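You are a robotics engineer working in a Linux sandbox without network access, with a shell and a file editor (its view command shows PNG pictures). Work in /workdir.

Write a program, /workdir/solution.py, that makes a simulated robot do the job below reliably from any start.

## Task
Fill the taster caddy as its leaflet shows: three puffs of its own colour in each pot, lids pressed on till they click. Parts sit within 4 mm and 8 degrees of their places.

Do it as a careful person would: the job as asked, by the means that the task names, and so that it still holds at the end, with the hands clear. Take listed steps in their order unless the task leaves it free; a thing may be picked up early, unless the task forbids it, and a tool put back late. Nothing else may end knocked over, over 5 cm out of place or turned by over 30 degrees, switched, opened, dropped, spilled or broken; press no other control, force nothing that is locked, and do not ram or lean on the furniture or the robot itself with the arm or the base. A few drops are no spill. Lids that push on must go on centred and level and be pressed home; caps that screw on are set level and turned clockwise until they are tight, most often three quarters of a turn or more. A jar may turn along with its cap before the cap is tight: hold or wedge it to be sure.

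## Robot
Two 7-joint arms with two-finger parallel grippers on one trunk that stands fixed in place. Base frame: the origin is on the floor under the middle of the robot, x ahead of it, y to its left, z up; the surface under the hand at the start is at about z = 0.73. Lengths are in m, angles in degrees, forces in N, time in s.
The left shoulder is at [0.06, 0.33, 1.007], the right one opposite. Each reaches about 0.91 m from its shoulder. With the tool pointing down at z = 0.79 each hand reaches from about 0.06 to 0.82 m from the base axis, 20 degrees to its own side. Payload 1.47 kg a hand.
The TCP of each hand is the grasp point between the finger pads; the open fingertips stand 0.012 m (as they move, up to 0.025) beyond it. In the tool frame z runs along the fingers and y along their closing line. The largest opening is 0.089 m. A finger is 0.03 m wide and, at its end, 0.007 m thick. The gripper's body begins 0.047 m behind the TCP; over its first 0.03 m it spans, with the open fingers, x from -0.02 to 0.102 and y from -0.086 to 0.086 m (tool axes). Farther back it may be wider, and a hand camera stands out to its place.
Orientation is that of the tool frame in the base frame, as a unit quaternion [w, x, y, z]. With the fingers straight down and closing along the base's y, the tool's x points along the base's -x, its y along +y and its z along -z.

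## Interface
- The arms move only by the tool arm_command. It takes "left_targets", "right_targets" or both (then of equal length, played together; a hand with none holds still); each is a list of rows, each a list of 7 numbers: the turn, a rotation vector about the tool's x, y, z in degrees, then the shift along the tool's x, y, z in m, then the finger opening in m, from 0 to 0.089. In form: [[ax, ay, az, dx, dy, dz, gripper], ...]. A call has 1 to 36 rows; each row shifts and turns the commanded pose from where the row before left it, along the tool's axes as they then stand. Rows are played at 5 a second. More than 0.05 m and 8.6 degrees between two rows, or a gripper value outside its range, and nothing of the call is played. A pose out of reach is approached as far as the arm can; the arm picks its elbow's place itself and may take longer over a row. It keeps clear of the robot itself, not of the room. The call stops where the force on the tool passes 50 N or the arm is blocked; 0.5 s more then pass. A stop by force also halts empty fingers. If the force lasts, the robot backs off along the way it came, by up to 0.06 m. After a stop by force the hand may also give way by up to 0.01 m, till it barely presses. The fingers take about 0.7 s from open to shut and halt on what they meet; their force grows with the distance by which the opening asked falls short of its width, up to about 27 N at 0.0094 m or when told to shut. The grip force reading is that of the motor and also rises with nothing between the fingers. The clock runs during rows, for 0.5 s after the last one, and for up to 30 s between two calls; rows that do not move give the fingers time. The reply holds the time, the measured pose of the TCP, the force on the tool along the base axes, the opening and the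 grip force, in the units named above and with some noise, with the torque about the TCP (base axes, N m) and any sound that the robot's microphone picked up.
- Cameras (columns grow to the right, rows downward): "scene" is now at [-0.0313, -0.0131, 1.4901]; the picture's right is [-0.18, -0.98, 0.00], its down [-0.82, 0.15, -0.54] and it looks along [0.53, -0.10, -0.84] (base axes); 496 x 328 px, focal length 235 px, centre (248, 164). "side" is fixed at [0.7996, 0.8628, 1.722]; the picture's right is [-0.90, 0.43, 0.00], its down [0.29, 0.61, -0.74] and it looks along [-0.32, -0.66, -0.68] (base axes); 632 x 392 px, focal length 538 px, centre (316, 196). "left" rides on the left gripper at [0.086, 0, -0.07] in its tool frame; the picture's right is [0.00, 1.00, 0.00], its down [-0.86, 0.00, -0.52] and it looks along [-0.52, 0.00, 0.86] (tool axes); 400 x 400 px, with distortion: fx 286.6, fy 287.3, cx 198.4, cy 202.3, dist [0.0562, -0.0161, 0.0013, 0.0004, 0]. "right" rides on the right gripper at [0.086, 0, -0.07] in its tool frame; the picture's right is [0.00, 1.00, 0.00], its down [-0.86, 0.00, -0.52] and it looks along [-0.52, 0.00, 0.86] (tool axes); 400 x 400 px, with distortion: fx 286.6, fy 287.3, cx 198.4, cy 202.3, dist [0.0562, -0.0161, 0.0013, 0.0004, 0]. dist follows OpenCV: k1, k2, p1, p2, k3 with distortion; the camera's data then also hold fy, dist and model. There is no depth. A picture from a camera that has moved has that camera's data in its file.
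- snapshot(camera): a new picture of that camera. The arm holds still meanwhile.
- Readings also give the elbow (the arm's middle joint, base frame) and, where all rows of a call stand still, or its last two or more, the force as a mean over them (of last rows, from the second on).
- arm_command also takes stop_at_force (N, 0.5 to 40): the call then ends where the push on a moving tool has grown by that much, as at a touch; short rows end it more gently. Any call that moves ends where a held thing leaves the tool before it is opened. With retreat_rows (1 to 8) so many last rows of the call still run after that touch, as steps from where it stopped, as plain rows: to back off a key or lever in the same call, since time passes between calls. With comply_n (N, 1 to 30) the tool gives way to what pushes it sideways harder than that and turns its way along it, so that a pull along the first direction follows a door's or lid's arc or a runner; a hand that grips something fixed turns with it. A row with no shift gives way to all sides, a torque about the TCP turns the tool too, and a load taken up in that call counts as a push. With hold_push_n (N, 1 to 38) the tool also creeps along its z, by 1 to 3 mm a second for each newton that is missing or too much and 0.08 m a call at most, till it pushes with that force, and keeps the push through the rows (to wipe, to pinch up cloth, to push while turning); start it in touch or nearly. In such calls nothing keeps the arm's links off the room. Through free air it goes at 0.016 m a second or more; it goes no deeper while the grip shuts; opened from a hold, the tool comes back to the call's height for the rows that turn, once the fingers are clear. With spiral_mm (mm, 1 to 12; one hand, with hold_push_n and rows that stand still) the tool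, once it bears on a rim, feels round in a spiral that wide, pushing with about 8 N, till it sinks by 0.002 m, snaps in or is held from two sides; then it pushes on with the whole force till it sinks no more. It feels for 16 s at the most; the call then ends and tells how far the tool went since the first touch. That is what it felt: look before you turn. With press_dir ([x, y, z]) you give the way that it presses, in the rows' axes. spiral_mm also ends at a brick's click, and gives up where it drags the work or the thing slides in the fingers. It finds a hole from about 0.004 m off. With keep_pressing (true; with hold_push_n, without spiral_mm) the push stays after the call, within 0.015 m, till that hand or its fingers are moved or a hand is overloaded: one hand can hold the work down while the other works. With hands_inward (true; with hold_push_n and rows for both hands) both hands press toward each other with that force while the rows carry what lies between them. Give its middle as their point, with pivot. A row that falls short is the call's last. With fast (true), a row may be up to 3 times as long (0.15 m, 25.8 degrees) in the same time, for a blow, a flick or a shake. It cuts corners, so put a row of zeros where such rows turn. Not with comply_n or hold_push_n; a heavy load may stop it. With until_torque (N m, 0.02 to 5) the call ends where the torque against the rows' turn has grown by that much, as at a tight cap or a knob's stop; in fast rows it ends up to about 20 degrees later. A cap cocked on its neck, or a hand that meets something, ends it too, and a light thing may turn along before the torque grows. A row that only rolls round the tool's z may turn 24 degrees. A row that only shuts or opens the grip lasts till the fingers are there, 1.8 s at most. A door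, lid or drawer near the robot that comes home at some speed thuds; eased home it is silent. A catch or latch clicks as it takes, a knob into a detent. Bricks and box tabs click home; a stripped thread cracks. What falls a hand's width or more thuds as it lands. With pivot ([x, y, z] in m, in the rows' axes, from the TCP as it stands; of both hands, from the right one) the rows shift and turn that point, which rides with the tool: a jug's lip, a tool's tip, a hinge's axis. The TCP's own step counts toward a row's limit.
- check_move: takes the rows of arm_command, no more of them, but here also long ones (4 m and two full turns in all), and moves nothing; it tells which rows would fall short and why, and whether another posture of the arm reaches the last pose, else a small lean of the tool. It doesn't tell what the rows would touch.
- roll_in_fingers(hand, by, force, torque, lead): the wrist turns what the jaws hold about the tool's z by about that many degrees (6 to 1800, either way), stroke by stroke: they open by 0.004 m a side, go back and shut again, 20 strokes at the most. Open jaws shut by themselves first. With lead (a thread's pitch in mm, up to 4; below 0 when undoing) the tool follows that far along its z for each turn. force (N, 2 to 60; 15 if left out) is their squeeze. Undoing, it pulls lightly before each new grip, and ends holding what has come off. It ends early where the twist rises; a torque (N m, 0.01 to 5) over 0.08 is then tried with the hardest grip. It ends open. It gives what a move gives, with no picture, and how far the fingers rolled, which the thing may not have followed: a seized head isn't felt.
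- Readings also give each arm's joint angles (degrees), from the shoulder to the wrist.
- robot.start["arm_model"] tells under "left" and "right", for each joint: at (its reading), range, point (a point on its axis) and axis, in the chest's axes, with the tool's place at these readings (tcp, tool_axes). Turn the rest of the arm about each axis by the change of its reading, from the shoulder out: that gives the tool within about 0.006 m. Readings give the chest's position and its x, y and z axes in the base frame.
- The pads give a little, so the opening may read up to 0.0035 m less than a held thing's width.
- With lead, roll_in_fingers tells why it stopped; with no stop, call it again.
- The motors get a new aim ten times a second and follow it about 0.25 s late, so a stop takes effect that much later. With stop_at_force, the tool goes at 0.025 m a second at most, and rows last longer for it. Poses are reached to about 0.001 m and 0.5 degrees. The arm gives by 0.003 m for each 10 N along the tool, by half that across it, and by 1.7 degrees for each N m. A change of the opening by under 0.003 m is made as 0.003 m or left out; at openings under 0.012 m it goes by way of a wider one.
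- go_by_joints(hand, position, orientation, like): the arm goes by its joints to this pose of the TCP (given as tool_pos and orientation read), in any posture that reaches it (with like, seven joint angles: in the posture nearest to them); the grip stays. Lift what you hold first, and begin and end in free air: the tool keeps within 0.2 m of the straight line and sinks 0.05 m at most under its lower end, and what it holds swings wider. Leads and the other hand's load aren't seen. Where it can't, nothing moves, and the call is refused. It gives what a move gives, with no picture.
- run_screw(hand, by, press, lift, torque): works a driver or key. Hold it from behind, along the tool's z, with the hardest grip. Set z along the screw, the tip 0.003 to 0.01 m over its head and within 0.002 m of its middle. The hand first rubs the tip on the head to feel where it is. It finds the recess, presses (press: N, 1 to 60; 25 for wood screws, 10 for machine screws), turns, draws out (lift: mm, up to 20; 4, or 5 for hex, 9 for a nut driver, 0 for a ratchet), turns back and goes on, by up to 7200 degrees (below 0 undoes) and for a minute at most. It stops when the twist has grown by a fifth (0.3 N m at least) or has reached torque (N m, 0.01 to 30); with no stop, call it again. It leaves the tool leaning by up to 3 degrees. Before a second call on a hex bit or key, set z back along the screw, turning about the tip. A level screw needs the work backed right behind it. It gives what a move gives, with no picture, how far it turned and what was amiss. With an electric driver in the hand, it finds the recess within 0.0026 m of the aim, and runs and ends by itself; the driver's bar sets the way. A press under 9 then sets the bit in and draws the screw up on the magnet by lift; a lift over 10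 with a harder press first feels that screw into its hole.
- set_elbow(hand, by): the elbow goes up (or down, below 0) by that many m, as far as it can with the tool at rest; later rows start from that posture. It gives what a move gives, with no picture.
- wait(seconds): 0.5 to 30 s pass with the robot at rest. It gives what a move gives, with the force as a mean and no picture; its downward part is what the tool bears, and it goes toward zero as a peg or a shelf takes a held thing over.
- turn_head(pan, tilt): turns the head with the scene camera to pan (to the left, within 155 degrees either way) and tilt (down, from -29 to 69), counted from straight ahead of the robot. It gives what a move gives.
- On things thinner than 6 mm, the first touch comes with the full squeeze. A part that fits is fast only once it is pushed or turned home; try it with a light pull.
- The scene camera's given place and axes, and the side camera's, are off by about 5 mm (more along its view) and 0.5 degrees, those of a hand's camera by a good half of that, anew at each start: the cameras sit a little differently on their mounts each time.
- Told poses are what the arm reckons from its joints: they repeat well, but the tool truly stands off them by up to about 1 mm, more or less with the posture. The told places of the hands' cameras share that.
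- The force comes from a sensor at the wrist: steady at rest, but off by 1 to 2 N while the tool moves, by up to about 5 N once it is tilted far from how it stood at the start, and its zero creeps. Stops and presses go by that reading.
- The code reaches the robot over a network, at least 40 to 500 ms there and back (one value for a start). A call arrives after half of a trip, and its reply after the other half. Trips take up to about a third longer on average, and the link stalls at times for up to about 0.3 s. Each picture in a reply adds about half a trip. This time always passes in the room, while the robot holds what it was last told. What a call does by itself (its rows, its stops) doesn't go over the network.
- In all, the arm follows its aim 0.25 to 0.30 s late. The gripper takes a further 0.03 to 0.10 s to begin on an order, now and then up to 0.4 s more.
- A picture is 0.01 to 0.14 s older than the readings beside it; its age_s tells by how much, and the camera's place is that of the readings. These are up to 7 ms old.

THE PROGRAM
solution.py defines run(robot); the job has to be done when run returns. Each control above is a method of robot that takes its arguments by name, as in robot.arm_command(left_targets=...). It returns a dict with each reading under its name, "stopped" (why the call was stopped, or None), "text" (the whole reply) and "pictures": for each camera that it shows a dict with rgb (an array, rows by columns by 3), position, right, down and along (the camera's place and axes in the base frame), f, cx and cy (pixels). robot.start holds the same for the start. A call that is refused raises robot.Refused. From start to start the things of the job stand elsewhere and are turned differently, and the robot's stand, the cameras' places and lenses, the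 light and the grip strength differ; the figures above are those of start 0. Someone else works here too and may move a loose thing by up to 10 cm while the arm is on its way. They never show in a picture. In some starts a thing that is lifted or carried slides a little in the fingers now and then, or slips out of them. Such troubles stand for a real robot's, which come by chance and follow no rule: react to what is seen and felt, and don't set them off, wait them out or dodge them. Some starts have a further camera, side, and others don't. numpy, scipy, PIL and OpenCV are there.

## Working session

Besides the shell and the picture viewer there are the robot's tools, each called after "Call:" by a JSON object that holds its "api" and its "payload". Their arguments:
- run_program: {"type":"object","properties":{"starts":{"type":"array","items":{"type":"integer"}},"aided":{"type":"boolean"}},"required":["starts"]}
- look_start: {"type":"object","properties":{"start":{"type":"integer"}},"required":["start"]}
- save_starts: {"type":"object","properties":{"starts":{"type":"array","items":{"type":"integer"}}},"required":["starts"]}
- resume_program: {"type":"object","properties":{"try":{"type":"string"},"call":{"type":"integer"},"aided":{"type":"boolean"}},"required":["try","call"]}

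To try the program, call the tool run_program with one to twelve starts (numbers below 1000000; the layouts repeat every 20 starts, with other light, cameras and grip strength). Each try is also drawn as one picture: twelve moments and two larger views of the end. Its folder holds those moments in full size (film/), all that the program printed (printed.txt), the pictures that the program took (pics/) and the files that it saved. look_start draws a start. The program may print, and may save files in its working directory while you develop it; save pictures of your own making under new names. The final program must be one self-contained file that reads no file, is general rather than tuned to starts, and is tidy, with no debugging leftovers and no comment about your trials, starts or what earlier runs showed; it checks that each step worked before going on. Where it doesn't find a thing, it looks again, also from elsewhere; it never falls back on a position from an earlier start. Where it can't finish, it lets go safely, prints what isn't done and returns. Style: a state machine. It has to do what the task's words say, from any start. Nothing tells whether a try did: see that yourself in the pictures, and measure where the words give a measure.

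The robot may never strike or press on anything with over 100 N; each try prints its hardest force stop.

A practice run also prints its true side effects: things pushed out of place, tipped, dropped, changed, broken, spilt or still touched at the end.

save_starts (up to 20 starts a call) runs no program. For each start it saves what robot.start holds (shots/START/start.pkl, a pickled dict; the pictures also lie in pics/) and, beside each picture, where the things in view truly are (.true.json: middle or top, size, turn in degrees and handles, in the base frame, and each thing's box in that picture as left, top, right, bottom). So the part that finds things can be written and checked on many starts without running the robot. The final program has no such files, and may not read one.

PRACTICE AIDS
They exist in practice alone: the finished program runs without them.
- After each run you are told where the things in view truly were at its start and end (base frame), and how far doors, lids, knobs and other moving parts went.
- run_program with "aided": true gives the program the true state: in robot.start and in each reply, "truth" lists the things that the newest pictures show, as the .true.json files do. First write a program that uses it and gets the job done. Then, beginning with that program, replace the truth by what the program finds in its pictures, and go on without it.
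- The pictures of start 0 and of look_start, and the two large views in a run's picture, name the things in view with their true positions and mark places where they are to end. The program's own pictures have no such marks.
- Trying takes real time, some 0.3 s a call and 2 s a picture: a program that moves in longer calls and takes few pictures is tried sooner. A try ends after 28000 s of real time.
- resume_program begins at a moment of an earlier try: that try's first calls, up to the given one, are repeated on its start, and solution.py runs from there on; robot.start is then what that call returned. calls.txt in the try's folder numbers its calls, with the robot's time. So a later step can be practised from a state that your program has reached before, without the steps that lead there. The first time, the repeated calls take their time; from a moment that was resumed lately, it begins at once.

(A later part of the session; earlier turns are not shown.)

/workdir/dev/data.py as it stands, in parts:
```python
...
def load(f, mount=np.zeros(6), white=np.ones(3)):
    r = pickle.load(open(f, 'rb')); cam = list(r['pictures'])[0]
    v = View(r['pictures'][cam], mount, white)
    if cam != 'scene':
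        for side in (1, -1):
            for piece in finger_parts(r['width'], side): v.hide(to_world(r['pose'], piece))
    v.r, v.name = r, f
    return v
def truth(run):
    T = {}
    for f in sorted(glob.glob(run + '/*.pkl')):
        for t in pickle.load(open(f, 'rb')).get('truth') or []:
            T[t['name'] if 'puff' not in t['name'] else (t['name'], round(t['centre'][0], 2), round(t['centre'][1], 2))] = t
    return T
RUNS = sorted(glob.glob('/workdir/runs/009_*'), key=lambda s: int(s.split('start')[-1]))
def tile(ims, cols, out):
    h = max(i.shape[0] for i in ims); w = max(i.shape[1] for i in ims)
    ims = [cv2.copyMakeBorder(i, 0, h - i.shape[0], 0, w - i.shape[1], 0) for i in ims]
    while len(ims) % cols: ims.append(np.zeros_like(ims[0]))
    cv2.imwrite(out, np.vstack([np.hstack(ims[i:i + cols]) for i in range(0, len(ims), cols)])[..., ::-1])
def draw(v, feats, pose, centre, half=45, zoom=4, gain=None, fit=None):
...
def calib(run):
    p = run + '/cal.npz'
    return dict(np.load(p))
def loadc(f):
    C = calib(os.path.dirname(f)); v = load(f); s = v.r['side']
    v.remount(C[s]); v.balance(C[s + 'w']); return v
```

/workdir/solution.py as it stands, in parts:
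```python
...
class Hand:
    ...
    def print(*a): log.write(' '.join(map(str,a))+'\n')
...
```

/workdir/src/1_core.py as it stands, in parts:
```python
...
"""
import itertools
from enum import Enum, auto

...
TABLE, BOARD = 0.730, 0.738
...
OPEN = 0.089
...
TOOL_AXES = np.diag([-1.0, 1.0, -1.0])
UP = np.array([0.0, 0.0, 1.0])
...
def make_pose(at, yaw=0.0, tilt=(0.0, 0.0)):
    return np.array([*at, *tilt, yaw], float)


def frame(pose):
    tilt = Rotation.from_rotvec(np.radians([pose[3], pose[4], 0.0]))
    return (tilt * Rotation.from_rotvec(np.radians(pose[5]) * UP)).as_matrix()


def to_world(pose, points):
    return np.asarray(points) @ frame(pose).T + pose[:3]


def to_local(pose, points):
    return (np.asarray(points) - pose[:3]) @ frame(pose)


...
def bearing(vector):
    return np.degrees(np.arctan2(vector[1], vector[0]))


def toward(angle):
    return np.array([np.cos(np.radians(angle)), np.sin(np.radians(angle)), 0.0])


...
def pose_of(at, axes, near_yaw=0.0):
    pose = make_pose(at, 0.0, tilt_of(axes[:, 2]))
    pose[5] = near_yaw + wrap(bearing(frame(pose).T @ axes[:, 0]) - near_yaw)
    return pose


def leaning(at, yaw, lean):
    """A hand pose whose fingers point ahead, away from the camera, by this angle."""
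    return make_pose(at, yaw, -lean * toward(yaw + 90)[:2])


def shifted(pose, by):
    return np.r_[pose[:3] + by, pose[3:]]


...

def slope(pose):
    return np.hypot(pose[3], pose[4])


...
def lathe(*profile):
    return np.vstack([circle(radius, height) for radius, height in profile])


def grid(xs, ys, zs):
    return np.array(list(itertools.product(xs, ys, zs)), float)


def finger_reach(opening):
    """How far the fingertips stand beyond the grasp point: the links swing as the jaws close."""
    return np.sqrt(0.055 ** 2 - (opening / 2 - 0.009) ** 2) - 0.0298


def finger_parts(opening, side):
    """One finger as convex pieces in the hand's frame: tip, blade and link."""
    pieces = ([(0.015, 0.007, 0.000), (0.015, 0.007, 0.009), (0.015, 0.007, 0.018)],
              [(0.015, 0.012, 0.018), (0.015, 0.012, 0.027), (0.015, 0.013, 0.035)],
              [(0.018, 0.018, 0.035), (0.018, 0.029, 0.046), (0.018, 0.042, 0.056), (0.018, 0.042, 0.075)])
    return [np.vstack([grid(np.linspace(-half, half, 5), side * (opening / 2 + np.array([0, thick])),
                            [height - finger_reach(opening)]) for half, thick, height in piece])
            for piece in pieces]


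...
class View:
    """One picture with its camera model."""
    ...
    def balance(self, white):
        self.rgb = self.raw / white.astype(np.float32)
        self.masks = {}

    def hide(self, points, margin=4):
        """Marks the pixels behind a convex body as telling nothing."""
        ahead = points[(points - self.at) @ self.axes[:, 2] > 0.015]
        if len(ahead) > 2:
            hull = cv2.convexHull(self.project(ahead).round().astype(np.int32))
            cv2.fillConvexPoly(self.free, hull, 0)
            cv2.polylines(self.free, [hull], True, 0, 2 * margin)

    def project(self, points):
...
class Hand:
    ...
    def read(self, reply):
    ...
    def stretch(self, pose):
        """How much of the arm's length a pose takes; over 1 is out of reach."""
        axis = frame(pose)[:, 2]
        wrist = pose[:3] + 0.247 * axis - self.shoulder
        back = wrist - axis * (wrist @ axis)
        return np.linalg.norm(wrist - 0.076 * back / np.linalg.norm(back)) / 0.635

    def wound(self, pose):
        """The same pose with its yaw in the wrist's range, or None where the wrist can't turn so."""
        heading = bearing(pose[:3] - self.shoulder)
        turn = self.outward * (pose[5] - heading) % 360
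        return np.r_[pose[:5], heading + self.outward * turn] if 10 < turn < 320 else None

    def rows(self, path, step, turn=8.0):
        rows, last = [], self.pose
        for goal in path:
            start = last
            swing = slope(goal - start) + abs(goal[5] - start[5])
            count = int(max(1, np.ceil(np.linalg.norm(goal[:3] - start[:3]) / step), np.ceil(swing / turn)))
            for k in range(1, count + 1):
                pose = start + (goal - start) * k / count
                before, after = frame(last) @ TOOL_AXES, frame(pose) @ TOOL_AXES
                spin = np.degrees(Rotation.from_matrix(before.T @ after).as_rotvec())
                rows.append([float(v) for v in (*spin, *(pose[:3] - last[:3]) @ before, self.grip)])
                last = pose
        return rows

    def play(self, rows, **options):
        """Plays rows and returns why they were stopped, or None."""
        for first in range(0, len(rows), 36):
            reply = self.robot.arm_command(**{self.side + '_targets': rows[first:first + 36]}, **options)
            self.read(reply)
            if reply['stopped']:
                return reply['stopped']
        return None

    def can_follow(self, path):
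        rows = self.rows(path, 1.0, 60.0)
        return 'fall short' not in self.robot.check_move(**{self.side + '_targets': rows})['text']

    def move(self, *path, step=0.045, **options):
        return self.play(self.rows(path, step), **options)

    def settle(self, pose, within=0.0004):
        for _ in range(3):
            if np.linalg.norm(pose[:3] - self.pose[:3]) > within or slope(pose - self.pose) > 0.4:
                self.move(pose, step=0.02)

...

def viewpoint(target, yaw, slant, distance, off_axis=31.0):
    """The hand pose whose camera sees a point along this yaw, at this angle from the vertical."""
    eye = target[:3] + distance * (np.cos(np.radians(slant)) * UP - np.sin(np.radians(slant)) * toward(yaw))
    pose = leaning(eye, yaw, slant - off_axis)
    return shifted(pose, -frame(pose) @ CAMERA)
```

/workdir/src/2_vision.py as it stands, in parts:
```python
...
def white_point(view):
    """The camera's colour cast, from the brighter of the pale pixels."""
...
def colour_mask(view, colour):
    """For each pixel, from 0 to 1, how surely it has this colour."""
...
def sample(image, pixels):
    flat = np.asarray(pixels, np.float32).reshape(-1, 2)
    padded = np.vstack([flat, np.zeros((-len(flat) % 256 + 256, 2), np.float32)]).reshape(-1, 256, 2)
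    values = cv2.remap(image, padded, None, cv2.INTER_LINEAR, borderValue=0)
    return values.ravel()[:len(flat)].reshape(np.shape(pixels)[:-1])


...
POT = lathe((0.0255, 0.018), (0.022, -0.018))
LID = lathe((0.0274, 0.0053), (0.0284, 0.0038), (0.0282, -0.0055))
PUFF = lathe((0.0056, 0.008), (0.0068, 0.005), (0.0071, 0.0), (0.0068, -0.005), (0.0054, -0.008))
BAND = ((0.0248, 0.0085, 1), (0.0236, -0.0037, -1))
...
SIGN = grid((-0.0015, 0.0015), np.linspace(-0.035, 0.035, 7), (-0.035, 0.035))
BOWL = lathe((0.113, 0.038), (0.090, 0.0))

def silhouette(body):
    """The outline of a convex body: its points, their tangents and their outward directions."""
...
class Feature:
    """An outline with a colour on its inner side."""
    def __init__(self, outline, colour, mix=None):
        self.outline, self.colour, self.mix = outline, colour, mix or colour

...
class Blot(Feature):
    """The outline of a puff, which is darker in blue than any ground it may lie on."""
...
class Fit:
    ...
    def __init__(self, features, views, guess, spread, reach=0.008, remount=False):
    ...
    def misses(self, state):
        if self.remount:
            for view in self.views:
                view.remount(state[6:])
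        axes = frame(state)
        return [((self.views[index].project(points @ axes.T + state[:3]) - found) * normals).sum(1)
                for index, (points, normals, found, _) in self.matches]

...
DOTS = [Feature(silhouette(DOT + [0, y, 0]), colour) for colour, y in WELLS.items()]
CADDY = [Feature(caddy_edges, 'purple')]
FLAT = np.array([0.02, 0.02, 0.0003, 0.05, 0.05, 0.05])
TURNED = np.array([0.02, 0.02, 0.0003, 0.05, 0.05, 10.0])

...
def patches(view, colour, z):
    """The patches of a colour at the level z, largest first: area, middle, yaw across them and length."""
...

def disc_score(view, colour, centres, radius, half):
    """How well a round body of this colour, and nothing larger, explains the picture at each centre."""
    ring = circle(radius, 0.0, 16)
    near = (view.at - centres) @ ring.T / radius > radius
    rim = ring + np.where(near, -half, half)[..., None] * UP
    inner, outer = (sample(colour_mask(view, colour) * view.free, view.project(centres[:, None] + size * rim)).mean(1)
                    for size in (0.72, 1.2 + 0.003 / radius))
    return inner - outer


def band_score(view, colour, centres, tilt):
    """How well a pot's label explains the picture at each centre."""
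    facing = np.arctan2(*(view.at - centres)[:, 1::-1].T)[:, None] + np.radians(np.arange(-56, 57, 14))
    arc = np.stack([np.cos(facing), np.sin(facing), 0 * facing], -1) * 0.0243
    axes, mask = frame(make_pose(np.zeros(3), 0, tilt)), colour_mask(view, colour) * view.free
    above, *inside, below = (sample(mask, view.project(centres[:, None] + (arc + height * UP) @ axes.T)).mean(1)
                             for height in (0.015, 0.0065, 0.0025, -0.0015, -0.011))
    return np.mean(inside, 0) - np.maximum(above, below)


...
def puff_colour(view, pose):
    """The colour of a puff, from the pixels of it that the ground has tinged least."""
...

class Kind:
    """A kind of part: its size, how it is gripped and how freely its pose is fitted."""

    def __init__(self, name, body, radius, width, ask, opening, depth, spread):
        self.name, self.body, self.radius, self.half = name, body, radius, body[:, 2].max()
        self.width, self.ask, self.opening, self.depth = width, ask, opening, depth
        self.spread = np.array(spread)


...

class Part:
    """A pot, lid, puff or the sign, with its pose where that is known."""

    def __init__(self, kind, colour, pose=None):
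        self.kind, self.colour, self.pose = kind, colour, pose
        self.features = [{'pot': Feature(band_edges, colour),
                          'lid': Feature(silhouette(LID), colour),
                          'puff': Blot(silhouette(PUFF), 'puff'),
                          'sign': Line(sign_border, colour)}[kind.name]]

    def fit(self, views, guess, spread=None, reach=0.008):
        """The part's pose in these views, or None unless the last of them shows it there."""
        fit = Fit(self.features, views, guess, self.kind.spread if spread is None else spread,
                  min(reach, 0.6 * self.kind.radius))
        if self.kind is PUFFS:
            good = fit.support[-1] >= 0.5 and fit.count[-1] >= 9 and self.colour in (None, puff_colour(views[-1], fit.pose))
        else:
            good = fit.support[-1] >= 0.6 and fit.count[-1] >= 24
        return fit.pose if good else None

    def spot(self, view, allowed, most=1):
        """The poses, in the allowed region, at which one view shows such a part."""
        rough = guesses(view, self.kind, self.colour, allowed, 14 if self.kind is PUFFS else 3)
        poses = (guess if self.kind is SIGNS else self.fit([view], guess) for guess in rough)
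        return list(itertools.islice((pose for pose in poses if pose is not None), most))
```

View /tmp/v/m.png

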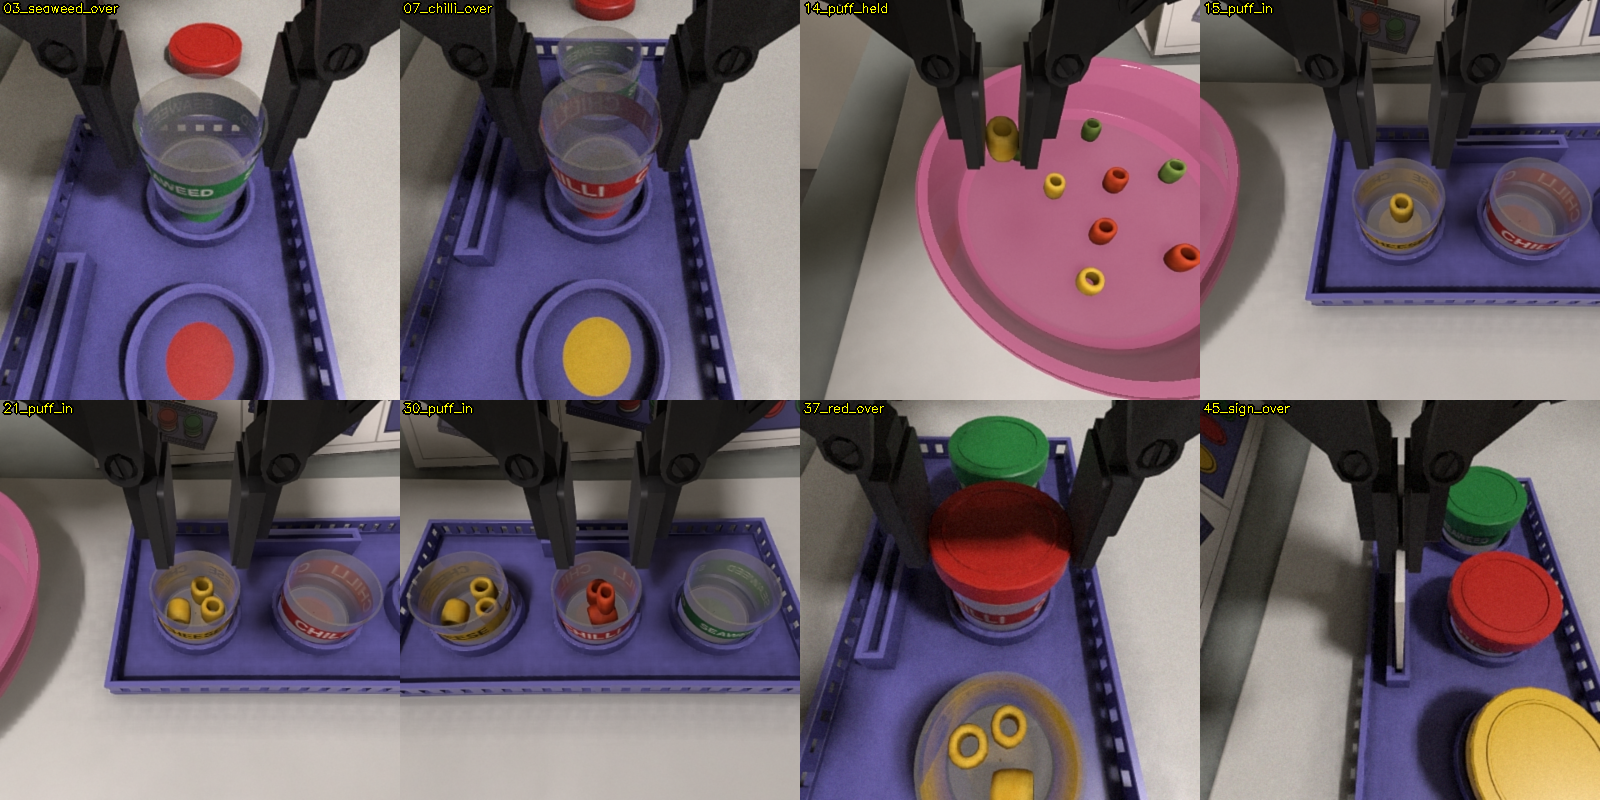

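```bash
cd /workdir; sed -n '/^class Dev/,/^def run/p' runs/007_start0/solution.py | head -60; python3 - <<'E'
import pickle
r=pickle.load(open('runs/006_start0/30_puff_in.pkl','rb'))
for t in r['truth']: print(t['name'],t['centre'],t['tilt'])
E
sed -n '/^def run/,$p' runs/006_start0/solution.py | head -80
```

```text
class Dev:
    def __init__(s, robot):
        s.robot = robot; s.L, s.R = Arm(robot, 'left'), Arm(robot, 'right'); s.truth = robot.start.get('truth'); s.n = 0
    def snap(s, A, name):
        r = s.robot.snapshot(camera=A.side)
        r['pose'] = (A.mp, A.mR.as_matrix(), A.w)
        s.n += 1
        pickle.dump(r, open(f'{s.n:02d}_{name}.pkl', 'wb'))
        s.truth = r.get('truth')
    def things(s, name):
        t = s.truth['things'] if isinstance(s.truth, dict) else s.truth
        return [a for a in t if a['name'] == name]
    def show(s, name):
        print('  truth', name, [(a['centre'], a['yaw'], a['tilt'], a['size']) for a in s.things(name)])
    def say(s, A, tag):
        r = A.last
        known = ('clock', 'left_', 'right_', 'chest', 'head', 'left j', 'right j')
        print(tag, 'p', A.mp, 'f', A.f, 'tq', r[A.side + '_torque'], 'w', A.w, 'ff', r[A.side + '_finger_force'], [l[:130] for l in r['text'].split('\n') if not l.startswith(known)])

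def run(robot):
cheese pot [0.476, 0.097, 0.76] 0
cheese puff [0.487, 0.093, 0.754] 0
cheese puff [0.471, 0.107, 0.753] 90
cheese puff [0.472, 0.086, 0.754] 180
chilli pot [0.476, 0.02, 0.76] 0
chilli puff [0.485, 0.019, 0.754] 0
chilli puff [0.471, 0.016, 0.753] 90
chilli puff [0.473, 0.014, 0.768] 0
seaweed pot [0.476, -0.057, 0.76] 0
seaweed puff [0.501, 0.344, 0.75] 0
seaweed puff [0.521, 0.285, 0.75] 0
seaweed puff [0.48, 0.233, 0.75] 0
taster sign [0.574, -0.23, 0.773] 2
yellow pot lid [0.31, -0.02, 0.743] 0
red pot lid [0.473, -0.192, 0.743] 0
green pot lid [0.466, -0.354, 0.743] 0
def run(robot):
    D = Dev(robot); L, R = D.L, D.R
    L.go([0.36, 0.45, 1.0], down(0))
    wells = dict(cheese=[0.476, 0.096], chilli=[0.476, 0.02], seaweed=[0.476, -0.056])
    for name, yaw, ws in (('seaweed', -90, [0.056, 0.053, 0.05]), ('chilli', -90, [0.054, 0.051, 0.048, 0.045, 0.042, 0.0]), ('cheese', -90, [0.054, 0.049])):
        c = D.things(name + ' pot')[0]['centre']
        z = c[2] + 0.018 - 0.014 + ext(0.05)
        R.go([*R.p[:2], 0.9]); R.go([c[0], c[1], 0.88], down(yaw), 0.07); R.go([c[0], c[1], z + 0.04], still=2)
        D.snap(R, name + '_pre')
        R.go([c[0], c[1], z], step=0.01)
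        for w in ws:
            R.go(R.p, grip=w, still=2); D.say(R, f'{name} ask {w}')
        R.go([c[0], c[1], 0.86], step=0.02); D.say(R, 'lifted'); D.snap(R, name + '_held'); D.show(name + ' pot')
        R.go([*wells[name], 0.86], down(-90)); R.go([*wells[name], 0.81], step=0.02); D.snap(R, name + '_over'); D.show(name + ' pot')
        R.go([*wells[name], 0.775], step=0.002, stop_at_force=3); D.say(R, 'set')
        R.go(R.p, grip=0.066, still=2); R.go(R.p + [0, 0, 0.05], step=0.02); D.snap(R, name + '_in'); D.show(name + ' pot')
    R.go([0.4, -0.3, 0.92], down(-30))
    i = 0
    for name, asks in (('cheese', [[0.022, 0.019, 0.016, 0.013], [0.021, 0.018, 0.015], [0.02, 0.014]]), ('chilli', [[0.022, 0.012], [0.01], [0.0]])):
        for k, ws in enumerate(asks):
            c = [a['centre'] for a in D.things(name + ' puff') if a['centre'][1] > 0.15][0]
            L.go([*L.p[:2], 0.87]); L.go([c[0], c[1], 0.85], down(0), 0.032); L.go([c[0], c[1], 0.80], still=2); D.snap(L, 'puff_pre')
            L.go([c[0], c[1], 0.7485 + ext(0.016)], step=0.01)
            for w in ws:
                L.go(L.p, grip=w, still=2); D.say(L, f'{name} ask {w}')
            L.go([c[0], c[1], 0.85], step=0.02); D.say(L, 'lifted'); D.snap(L, 'puff_held')
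            a = 2 * np.pi * k / 3
            t = np.array(wells[name]) + 0.004 * np.array([np.cos(a), np.sin(a)])
            L.go([*t, 0.85]); L.go([*t, 0.78 + ext(0.016)], step=0.02)
            L.go(L.p, grip=0.024, still=3); L.go([*t, 0.84]); D.snap(L, 'puff_in'); D.show(name + ' puff')
    L.go([0.36, 0.45, 0.95], down(0))
    for name, lid, ws in (('seaweed', 'green', [0.062, 0.059, 0.056]), ('chilli', 'red', [0.06, 0.054, 0.05]), ('cheese', 'yellow', [0.055])):
        c = D.things(lid + ' pot lid')[0]['centre']
        z = 0.7395 + ext(0.056)
        R.go([*R.p[:2], 0.9]); R.go([c[0], c[1], 0.88], down(-90), 0.07); R.go([c[0], c[1], z + 0.04], still=2)
        D.snap(R, lid + '_pre')
        R.go([c[0], c[1], z], step=0.01)
        for w in ws:
            R.go(R.p, grip=w, still=2); D.say(R, f'{lid} ask {w}')
        R.go([c[0], c[1], 0.87], step=0.02); D.say(R, 'lifted'); D.snap(R, lid + '_held'); D.show(lid + ' pot lid')
        t = D.things(name + ' pot')[0]['centre'][:2]
        R.go([*t, 0.87]); R.go([*t, z + 0.047], step=0.02); D.snap(R, lid + '_over')
        R.go([*t, z + 0.02], step=0.002, stop_at_force=3); D.say(R, 'touch')
        for k in range(10):
            R.go(R.p - [0, 0, 0.001], still=1); D.say(R, 'press')
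            if R.f[2] > 30: break
        R.go(R.p + [0, 0, 0.004]); D.say(R, 'ease')
        R.go(R.p, grip=0.07, still=2); R.go(R.p + [0, 0, 0.05], step=0.02); D.snap(R, lid + '_on'); D.show(lid + ' pot lid'); D.show(name + ' pot')
    c = D.things('taster sign')[0]['centre']
    R.go([*R.p[:2], 0.9]); R.go([c[0], c[1], 0.88], down(-90), 0.03); D.snap(R, 'sign_pre')
    R.go([c[0], c[1], 0.79 + ext(0.003)], step=0.01); R.go(R.p, grip=0.0, still=3); D.say(R, 'sign')
    R.go(R.p + [0, 0, 0.05], step=0.01); D.say(R, 'lifted'); D.snap(R, 'sign_held'); D.show('taster sign')
    R.go([0.532, 0.02, R.p[2]]); R.go(R.p - [0, 0, 0.025], step=0.01); D.snap(R, 'sign_over'); D.show('taster sign')
    R.go(R.p - [0, 0, 0.03], step=0.001, stop_at_force=4); D.say(R, 'in')
    R.go(R.p, grip=0.02, still=3); R.go(R.p + [0, 0, 0.05], step=0.02); D.snap(R, 'sign_in'); D.show('taster sign')
```

```bash
cd /workdir; df -h . | tail -1; ls runs/009_start1/pics | head -5; python3 - <<'E'
import re
s=open('src/1_core.py').read()
s=s.replace('import itertools\n','import copy\nimport itertools\n')
s=s.replace('''    tilt = Rotation.from_rotvec(np.radians([pose[3], pose[4], 0.0]))
    return (tilt * Rotation.from_rotvec(np.radians(pose[5]) * UP)).as_matrix()
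''','''    return cv2.Rodrigues(np.radians([pose[3], pose[4], 0.0]))[0] @ cv2.Rodrigues(np.radians(pose[5]) * UP)[0]
''')
s=s.replace('''def leaning(at, yaw, lean):''','''def compose(outer, inner):
    return pose_of(to_world(outer, inner[:3]), frame(outer) @ frame(inner), outer[5] + inner[5])


def relative(outer, pose):
    """The pose as seen from the frame of another."""
    return pose_of(to_local(outer, pose[:3]), frame(outer).T @ frame(pose), pose[5] - outer[5])


def leaning(at, yaw, lean):''')
s=s.replace('''def slope(pose):''','''def with_yaw(pose, yaw):
    return np.r_[pose[:5], yaw]


def slope(pose):''')
s=s.replace('''    pieces = ([(0.015, 0.007, 0.000), (0.015, 0.007, 0.009), (0.015, 0.007, 0.018)],
              [(0.015, 0.012, 0.018), (0.015, 0.012, 0.027), (0.015, 0.013, 0.035)],
              [(0.018, 0.018, 0.035), (0.018, 0.029, 0.046), (0.018, 0.042, 0.056), (0.018, 0.042, 0.075)])
    return [np.vstack([grid(np.linspace(-half, half, 5), side * (opening / 2 + np.array([0, thick])),
                            [height - finger_reach(opening)]) for half, thick, height in piece])
            for piece in pieces]''','''    pieces = ([(0.015, 0.007, 0.000), (0.015, 0.007, 0.018)],
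              [(0.015, 0.012, 0.018), (0.015, 0.013, 0.035)],
              [(0.018, 0.018, 0.035), (0.018, 0.029, 0.046), (0.018, 0.042, 0.056), (0.018, 0.042, 0.075)])
    return [np.vstack([grid(np.linspace(-half, half, 9), side * (opening / 2 + np.linspace(0, thick, 3)),
                            [height - finger_reach(opening)]) for half, thick, height in piece])
            for piece in pieces]''')
s=s.replace('''    def hide(self, points, margin=4):
        """Marks the pixels behind a convex body as telling nothing."""
        ahead = points[(points - self.at) @ self.axes[:, 2] > 0.015]
        if len(ahead) > 2:
            hull = cv2.convexHull(self.project(ahead).round().astype(np.int32))
            cv2.fillConvexPoly(self.free, hull, 0)
            cv2.polylines(self.free, [hull], True, 0, 2 * margin)
''','''    def without(self, bodies, margin=4):
        """The same view, with the pixels behind these convex bodies marked as telling nothing."""
        view = copy.copy(self)
        view.free = self.free.copy()
        for points in bodies:
            ahead = points[(points - self.at) @ self.axes[:, 2] > 0.015]
            if len(ahead) > 2:
                hull = cv2.convexHull(self.project(ahead).round().astype(np.int32))
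                cv2.fillConvexPoly(view.free, hull, 0)
                cv2.polylines(view.free, [hull], True, 0, 2 * margin)
        return view

    def seen_from(self, pose):
        """The same view, in the frame of this pose."""
        view = copy.copy(self)
        view.at, view.axes = to_local(pose, self.at), frame(pose).T @ self.axes
        return view
''')
i=s.index('    def wound(self, pose):'); j=s.index('def viewpoint(')
s=s[:i]+'''    def wound(self, pose):
        """The same pose with its yaw counted as the wrist has to turn for it."""
        heading = bearing(pose[:3] - self.shoulder)
        return with_yaw(pose, heading + self.outward * (self.outward * (pose[5] - heading) % 360))

    def reaches(self, pose):
        turn = abs(self.wound(pose)[5] - bearing(pose[:3] - self.shoulder))
        return 10 < turn < 320 and 0.22 < self.stretch(pose) < 1

    def drawn_in(self, pose):
        """The pose, moved toward the shoulder till the arm is long enough for it."""
        while self.stretch(pose) > 1.005:
            pose = shifted(pose, 0.002 * toward(bearing(self.shoulder - pose[:3])))
        return pose

    def row(self, start, goal):
        before, after = frame(start) @ TOOL_AXES, frame(goal) @ TOOL_AXES
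        spin = np.degrees(Rotation.from_matrix(before.T @ after).as_rotvec())
        return [float(v) for v in (*spin, *(goal[:3] - start[:3]) @ before, self.grip)]

    def rows(self, path, step, turn=8.0):
        poses = [self.pose]
        for goal in path:
            change = goal - poses[-1]
            count = max(1, np.linalg.norm(change[:3]) / step, (slope(change) + abs(change[5])) / turn)
            poses += list(np.linspace(poses[-1], goal, int(np.ceil(count)) + 1)[1:])
        return [self.row(start, goal) for start, goal in zip(poses, poses[1:])]

    def play(self, rows, **options):
        """Plays rows and returns why they were stopped, or None."""
        for first in range(0, len(rows), 36):
            reply = self.robot.arm_command(**{self.side + '_targets': rows[first:first + 36]}, **options)
            self.read(reply)
            if reply['stopped']:
                return reply['stopped']
        return None

    def can_follow(self, path):
        rows = self.rows(path, 1.0, 60.0)
        return 'fall short' not in self.robot.check_move(**{self.side + '_targets': rows})['text']

    def move(self, *path, step=0.045, **options):
        return self.play(self.rows(path, step), **options)

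    def nudge(self, by):
        self.move(shifted(self.pose, by), step=0.02)

    def settle(self, pose):
        """Moves to a pose close by and takes out what error is left."""
        self.move(pose, step=0.02)
        for _ in range(3):
            if np.linalg.norm(pose[:3] - self.pose[:3]) > 0.0004:
                self.nudge(pose[:3] - self.pose[:3])

    def feel(self, pose, step=0.0015, force=3.0):
        """Moves gently to a pose, or till something is touched. Gives the distance that is left."""
        self.move(pose, step=step, stop_at_force=force)
        return np.linalg.norm(pose[:3] - self.pose[:3])

    def set_grip(self, opening):
        self.grip = float(np.clip(opening, 0.0, OPEN))
        self.play([[0.0] * 6 + [self.grip]] * 2)

    def look(self):
        view = View(self.robot.snapshot(camera=self.side)['pictures'][self.side], self.mount, self.white)
        return view.without([to_world(self.pose, piece) for side in (1, -1) for piece in finger_parts(self.width, side)])


'''+s[j:]
open('src/1_core.py','w').write(s)
s=open('dev/data.py').read()
s=s.replace('''        for side in (1, -1):
            for piece in finger_parts(r['width'], side): v.hide(to_world(r['pose'], piece))
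''','''        v = v.without([to_world(r['pose'], piece) for side in (1, -1) for piece in finger_parts(r['width'], side)])
''')
open('dev/data.py','w').write(s)
E
cat > /tmp/t7.py <<'E'
exec(open('/workdir/dev/data.py').read())
import time
BW=[Feature(silhouette(BOWL),'pink')]
ims=[]
for run in RUNS:
    c=calib(run)['leftc']; vs=[loadc(f) for f in sorted(glob.glob(run+'/*bowl.pkl'))]
    out=[]
    for v in vs:
        P=patches(v,'pink',0.77); a=P[0]
        F=Fit(BW,[v],make_pose([*a[1][:2],BOARD]),FLAT,0.02)
        out.append(f'{a[0]:.4f} {((a[1]-c[:3])[:2]*1e3).round()} fit {((F.pose-c)[:2]*1e3).round(1)} {F.support.round(2)} {F.count}')
    sv=load(run+'/01_scene.pkl'); sv.balance(white_point(sv)); P=patches(sv,'purple',0.752)[:2]; Q=patches(sv,'pink',0.77)[:1]
    print(run[-7:],*out,'|',[(round(p[0],4),((p[1]-c[:3])[:2]*1e3).round(),round(p[2]),round(p[3],3)) for p in P+Q])
    ims.append(draw(v,BW,F.pose,F.pose,200,1))
tile(ims[:4],4,'/tmp/v/m.png')
E
python3 /tmp/t7.py
```

```text
/dev/vda        252G  1.9G   80G   3% /
000_left.json
000_left.png
000_right.json
000_right.png
000_scene.json
_start1 0.0421 [ -2. 285.] fit [-22.  272.9] [0.12] [7.] 0.0440 [-25. 293.] fit [-22.2 274.8] [0.31] [19.] | [(0.0326, array([21., -7.]), 0, 0.253), (0.0076, array([578., 122.]), -23, 0.136), (0.041, array([  1., 268.]), -34, 0.229)]
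_start3 0.0421 [ -3. 283.] fit [-19.7 278.7] [0.33] [20.] 0.0445 [-24. 293.] fit [-23.3 275.3] [0.27] [17.] | [(0.0326, array([11., -1.]), 0, 0.253), (0.0079, array([530., 105.]), -20, 0.145), (0.0421, array([ -9., 276.]), -18, 0.232)]
_start5 0.0422 [ -3. 284.] fit [-19.7 278.6] [0.36] [22.] 0.0442 [-24. 293.] fit [-22.2 274.9] [0.3] [19.] | [(0.0317, array([4., 7.]), 0, 0.251), (0.0073, array([512., 277.]), -20, 0.148), (0.0412, array([-16., 284.]), 82, 0.23)]
_start6 0.0424 [ -3. 283.] fit [-22.  273.2] [0.16] [10.] 0.0439 [-25. 292.] fit [-17.4 272.2] [0.13] [8.] | [(0.0316, array([ 3., -2.]), 0, 0.251), (0.0092, array([  197., -1197.]), 9, 0.246), (0.0418, array([-16., 276.]), 0, 0.231)]
_start7 0.0416 [ -2. 284.] fit [-22.1 272.7] [0.13] [8.] 0.0442 [-24. 294.] fit [-16.3 271.9] [0.08] [5.] | [(0.0321, array([10.,  3.]), 0, 0.251), (0.0083, array([493., 235.]), -20, 0.147), (0.0408, array([-11., 280.]), -24, 0.23)]
start14 0.0428 [ -4. 283.] fit [-21.8 273. ] [0.17] [11.] 0.0440 [-24. 292.] fit [-21.4 274.7] [0.34] [22.] | [(0.0337, array([17., -9.]), 1, 0.258), (0.0099, array([610., 156.]), -28, 0.158), (0.0419, array([ -6., 273.]), -89, 0.233)]
start16 0.0424 [ -5. 282.] fit [-21.4 272.8] [0.17] [11.] 0.0442 [-24. 290.] fit [-16.9 272.5] [0.19] [12.] | [(0.032, array([ 6., -1.]), 0, 0.25), (0.008, array([533., 206.]), -21, 0.147), (0.0403, array([-16., 273.]), 82, 0.229)]
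start17 0.0414 [ -1. 285.] fit [-19. 279.] [0.31] [18.] 0.0434 [-24. 295.] fit [-21.7 281.2] [0.28] [18.] | [(0.0318, array([21.,  1.]), 0, 0.25), (0.0076, array([573., 120.]), -26, 0.14), (0.0403, array([  2., 278.]), -27, 0.23)]
start19 0.0417 [ -3. 284.] fit [-19.7 278.4] [0.34] [20.] 0.0438 [-25. 294.] fit [-22.4 275.1] [0.29] [18.] | [(0.0337, array([16., -3.]), 0, 0.256), (0.0092, array([583., 194.]), -25, 0.15), (0.0412, array([ -5., 273.]), -39, 0.23)]
start33 0.0418 [ -2. 283.] fit [-18.8 278.3] [0.33] [20.] 0.0442 [-24. 293.] fit [-21.8 274.6] [0.27] [17.] | [(0.0312, array([10.,  3.]), 0, 0.25), (0.0069, array([533., 190.]), -24, 0.141), (0.0398, array([-14., 276.]), -31, 0.226)]
```

View /tmp/v/m.png

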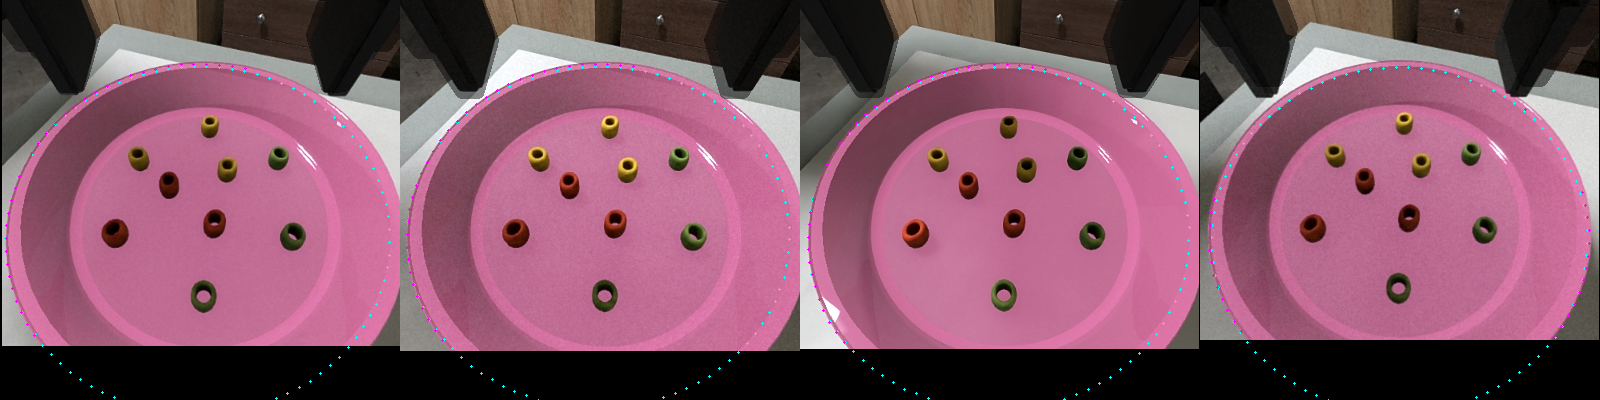

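```bash
cd /workdir; grep -n "def without\|def compose\|def feel" src/1_core.py; ls src
```

```text
65:def compose(outer, inner):
159:    def without(self, bodies, margin=4):
285:    def feel(self, pose, step=0.0015, force=3.0):
1_core.py
2_vision.py
```

```bash
cd /workdir; cat > /tmp/t7.py <<'E'
exec(open('/workdir/dev/data.py').read())
from scipy.optimize import least_squares
D=[]
for run in RUNS[:5]:
    D.append((run,calib(run)['leftc'],[loadc(f) for f in sorted(glob.glob(run+'/*bowl.pkl'))]))
for r in (0.116,0.117,0.118,0.119):
  for h in (0.036,0.038):
    BW=[Feature(silhouette(lathe((r,h),(r,h-.002),(0.09,0))),'pink')]
    F=[Fit(BW,vs,make_pose([c[0]-.02,c[1]+.275,BOARD]),FLAT,0.02) for _,c,vs in D]
    print(r,h,np.mean([f.support for f in F]).round(2),np.mean([np.abs(np.concatenate(f.misses(f.state))).mean() for f in F]).round(2),np.mean([(f.pose-d[1])[:2]*1e3 for f,d in zip(F,D)],0).round(1))
for name,prof in dict(a=((0.0056,0.008),(0.0068,0.005),(0.0071,0.0),(0.0068,-0.005),(0.0054,-0.008)),
                      b=((0.006,0.008),(0.0072,0.005),(0.0075,0.0),(0.0072,-0.005),(0.006,-0.008)),
                      c=((0.0062,0.008),(0.0074,0.005),(0.0078,0.0),(0.0074,-0.005),(0.0062,-0.008)),
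                      d=((0.0062,0.008),(0.007,0.006),(0.0072,0.0),(0.007,-0.006),(0.0062,-0.008))).items():
    f=[Blot(silhouette(lathe(*prof)),'puff')]; E=[];M=[];E1=[]
    for run,c,vs in D:
        for k,t in truth(run).items():
            if 'puff' in k[0]:
                p=np.array(t['centre']); F=Fit(f,vs,make_pose(p+[.001,.001,0]),PUFFS.spread,.004); E.append(F.pose[:3]-p); M.append(np.concatenate(F.misses(F.state)))
    E=np.array(E)*1e3; print(name,E.mean(0).round(2),E.std(0).round(2),np.concatenate(M).mean().round(2),np.concatenate(M).std().round(2))
E
python3 /tmp/t7.py
```

```text
0.116 0.036 0.16 2.06 [-18.8 275.7]
0.116 0.038 0.45 1.24 [-17.6 275.7]
0.117 0.036 0.27 1.81 [-17.5 276.2]
0.117 0.038 0.62 0.78 [-16.5 275.9]
0.118 0.036 0.59 0.92 [-16.1 276.1]
0.118 0.038 0.61 1.05 [-16.9 276.6]
0.119 0.036 0.58 0.99 [-15.7 276.4]
0.119 0.038 0.53 0.99 [-17.2 277.8]
a [ 0.24 -0.07  0.18] [0.52 0.53 0.47] -0.4 0.59
b [ 0.14 -0.06 -0.33] [0.55 0.44 0.56] 0.12 0.47
c [ 0.18  0.07 -0.7 ] [0.6  0.47 0.71] 0.4 0.57
d [ 0.12 -0.11 -0.26] [0.54 0.41 0.69] 0.09 0.56
```

```bash
cd /workdir; python3 - <<'E'
s=open('src/2_vision.py').read()
s=s.replace("PUFF = lathe((0.0056, 0.008), (0.0068, 0.005), (0.0071, 0.0), (0.0068, -0.005), (0.0054, -0.008))","PUFF = lathe((0.0059, 0.008), (0.0071, 0.005), (0.0074, 0.0), (0.0071, -0.005), (0.0059, -0.008))")
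s=s.replace("BOWL = lathe((0.113, 0.038), (0.090, 0.0))","BOWL = lathe((0.1175, 0.0375), (0.1175, 0.0355), (0.090, 0.0))")
s=s.replace("CADDY = [Feature(caddy_edges, 'purple')]\n","CADDY = [Feature(caddy_edges, 'purple')]\nRIM = [Feature(silhouette(BOWL), 'pink')]\n")
s=s.replace('''    inner, outer = (sample(colour_mask(view, colour) * view.free, view.project(centres[:, None] + size * rim)).mean(1)
                    for size in (0.72, 1.2 + 0.003 / radius))
    return inner - outer
''','''    inner, outer = (view.project(centres[:, None] + size * rim) for size in (0.72, 1.2 + 0.003 / radius))
    return share(view, colour, inner) - share(view, colour, outer, hidden=1)
''')
s=s.replace('''    axes, mask = frame(make_pose(np.zeros(3), 0, tilt)), colour_mask(view, colour) * view.free
    above, *inside, below = (sample(mask, view.project(centres[:, None] + (arc + height * UP) @ axes.T)).mean(1)
                             for height in (0.015, 0.0065, 0.0025, -0.0015, -0.011))
    return np.mean(inside, 0) - np.maximum(above, below)
''','''    axes = frame(make_pose(np.zeros(3), 0, tilt))
    above, *inside, below = (view.project(centres[:, None] + (arc + height * UP) @ axes.T)
                             for height in (0.015, 0.0065, 0.0025, -0.0015, -0.011))
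    return share(view, colour, np.hstack(inside)) - np.maximum(*(share(view, colour, zone, hidden=1) for zone in (above, below)))
''')
s=s.replace('''def disc_score(''','''def share(view, colour, pixels, hidden=0):
    """For each row of pixels, the share that has this colour; pixels out of sight count as `hidden`."""
    free = sample(view.free, pixels)
    return (sample(colour_mask(view, colour), pixels) * free + hidden * (1 - free)).mean(1)


def disc_score(''')
i=s.index('class Kind:'); j=s.index('class Part:')
s=s[:i]+'''@dataclass(frozen=True, eq=False)
class Kind:
    """A kind of part: its shape, how it is gripped and how freely its pose is fitted."""
    name: str
    body: np.ndarray
    radius: float
    half: float
    width: float  # between the pads, when held
    ask: float  # the opening that grips it hard enough
    release: float  # the opening that lets it go
    depth: float  # of the fingertips under its top
    entry: float  # how far it goes into its seat
    spread: tuple = (0.02, 0.02, 0.004, 10, 10, 0.05)


POTS = Kind('pot', POT, 0.0255, 0.018, width=0.049, ask=0.0455, release=0.060, depth=0.014, entry=0.010)
LIDS = Kind('lid', LID, 0.0285, 0.0053, width=0.0567, ask=0.053, release=0.066, depth=0.009, entry=0.007)
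PUFFS = Kind('puff', PUFF, 0.0075, 0.008, width=0.0145, ask=0.0125, release=0.0185, depth=0.006, entry=0.026,
             spread=(0.02, 0.02, 0.001, 0.5, 0.5, 0.05))
SIGNS = Kind('sign', SIGN, 0.040, 0.035, width=0.003, ask=0.0, release=0.016, depth=0.018, entry=0.016,
             spread=(0.02, 0.02, 0.002, 3, 3, 15))


'''+s[j:]
s=s.replace('''    def __init__(self, kind, colour, pose=None):
        self.kind, self.colour, self.pose = kind, colour, pose
''','''    def __init__(self, kind, colour):
        self.kind, self.colour, self.pose, self.placed = kind, colour, None, False
''')
s=s.replace('''    def fit(self, views, guess, spread=None, reach=0.008):''','''    def __str__(self):
        return 'the sign' if self.kind is SIGNS else f'{"a" if self.kind is PUFFS else "the"} {self.colour} {self.kind.name}'

    def points(self):
        return to_world(self.pose, self.kind.body)

    def fit(self, views, guess, spread=None, reach=0.008):''')
s=s.replace("self.colour in (None, puff_colour(views[-1], fit.pose))","self.colour == puff_colour(views[-1], fit.pose)")
s=s.replace("return list(itertools.islice((pose for pose in poses if pose is not None), most))","return list(itertools.islice((pose for pose in poses if pose is not None and slope(pose) < 30), most))")
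open('src/2_vision.py','w').write(s)
s=open('src/1_core.py').read()
s=s.replace("from enum import","from dataclasses import dataclass\nfrom enum import")
open('src/1_core.py','w').write(s)
E
python3 /tmp/t6.py
```

```text
FALSE /009_start14/22_chilli_pot.pkl yellow pot lid [ -55. -446.    2.] true [-172. -127.    0.] sl 60 d 0.27
FALSE 009_start14/26_seaweed_pot.pkl yellow pot lid [ -73. -458.    1.] true [-172. -127.    0.] sl 40 d 0.18
PUFF r/runs/009_start16/07_bowl.pkl green [0.6 1.9 2.2]
FALSE 009_start16/26_seaweed_pot.pkl red pot lid [ -76. -460.    2.] true [ 109. -370.    1.] sl 63 d 0.30
PUFF r/runs/009_start17/07_bowl.pkl green [1.5 1.7 1.6]
PUFF r/runs/009_start17/08_bowl.pkl green [1.5 1.7 1.4]
FALSE 009_start33/26_seaweed_pot.pkl green pot lid [   9. -377.   -2.] true [   7. -365.    0.] sl 57 d 0.25
pot near 20:12/24 30:18/26 40:61/62 50:17/17 60:13/16
pot far 30:7/10 40:27/27 50:13/13 60:3/19 70:0/33
lid near 20:40/40 30:13/13 40:67/69 50:27/30 60:9/10
lid far 30:27/27 40:30/32 50:19/25 60:9/34 70:0/18
sign near 30:1/1 40:19/21 60:6/9
sign far 40:10/14 50:12/16 60:1/11 70:2/10
26.738417148590088
```

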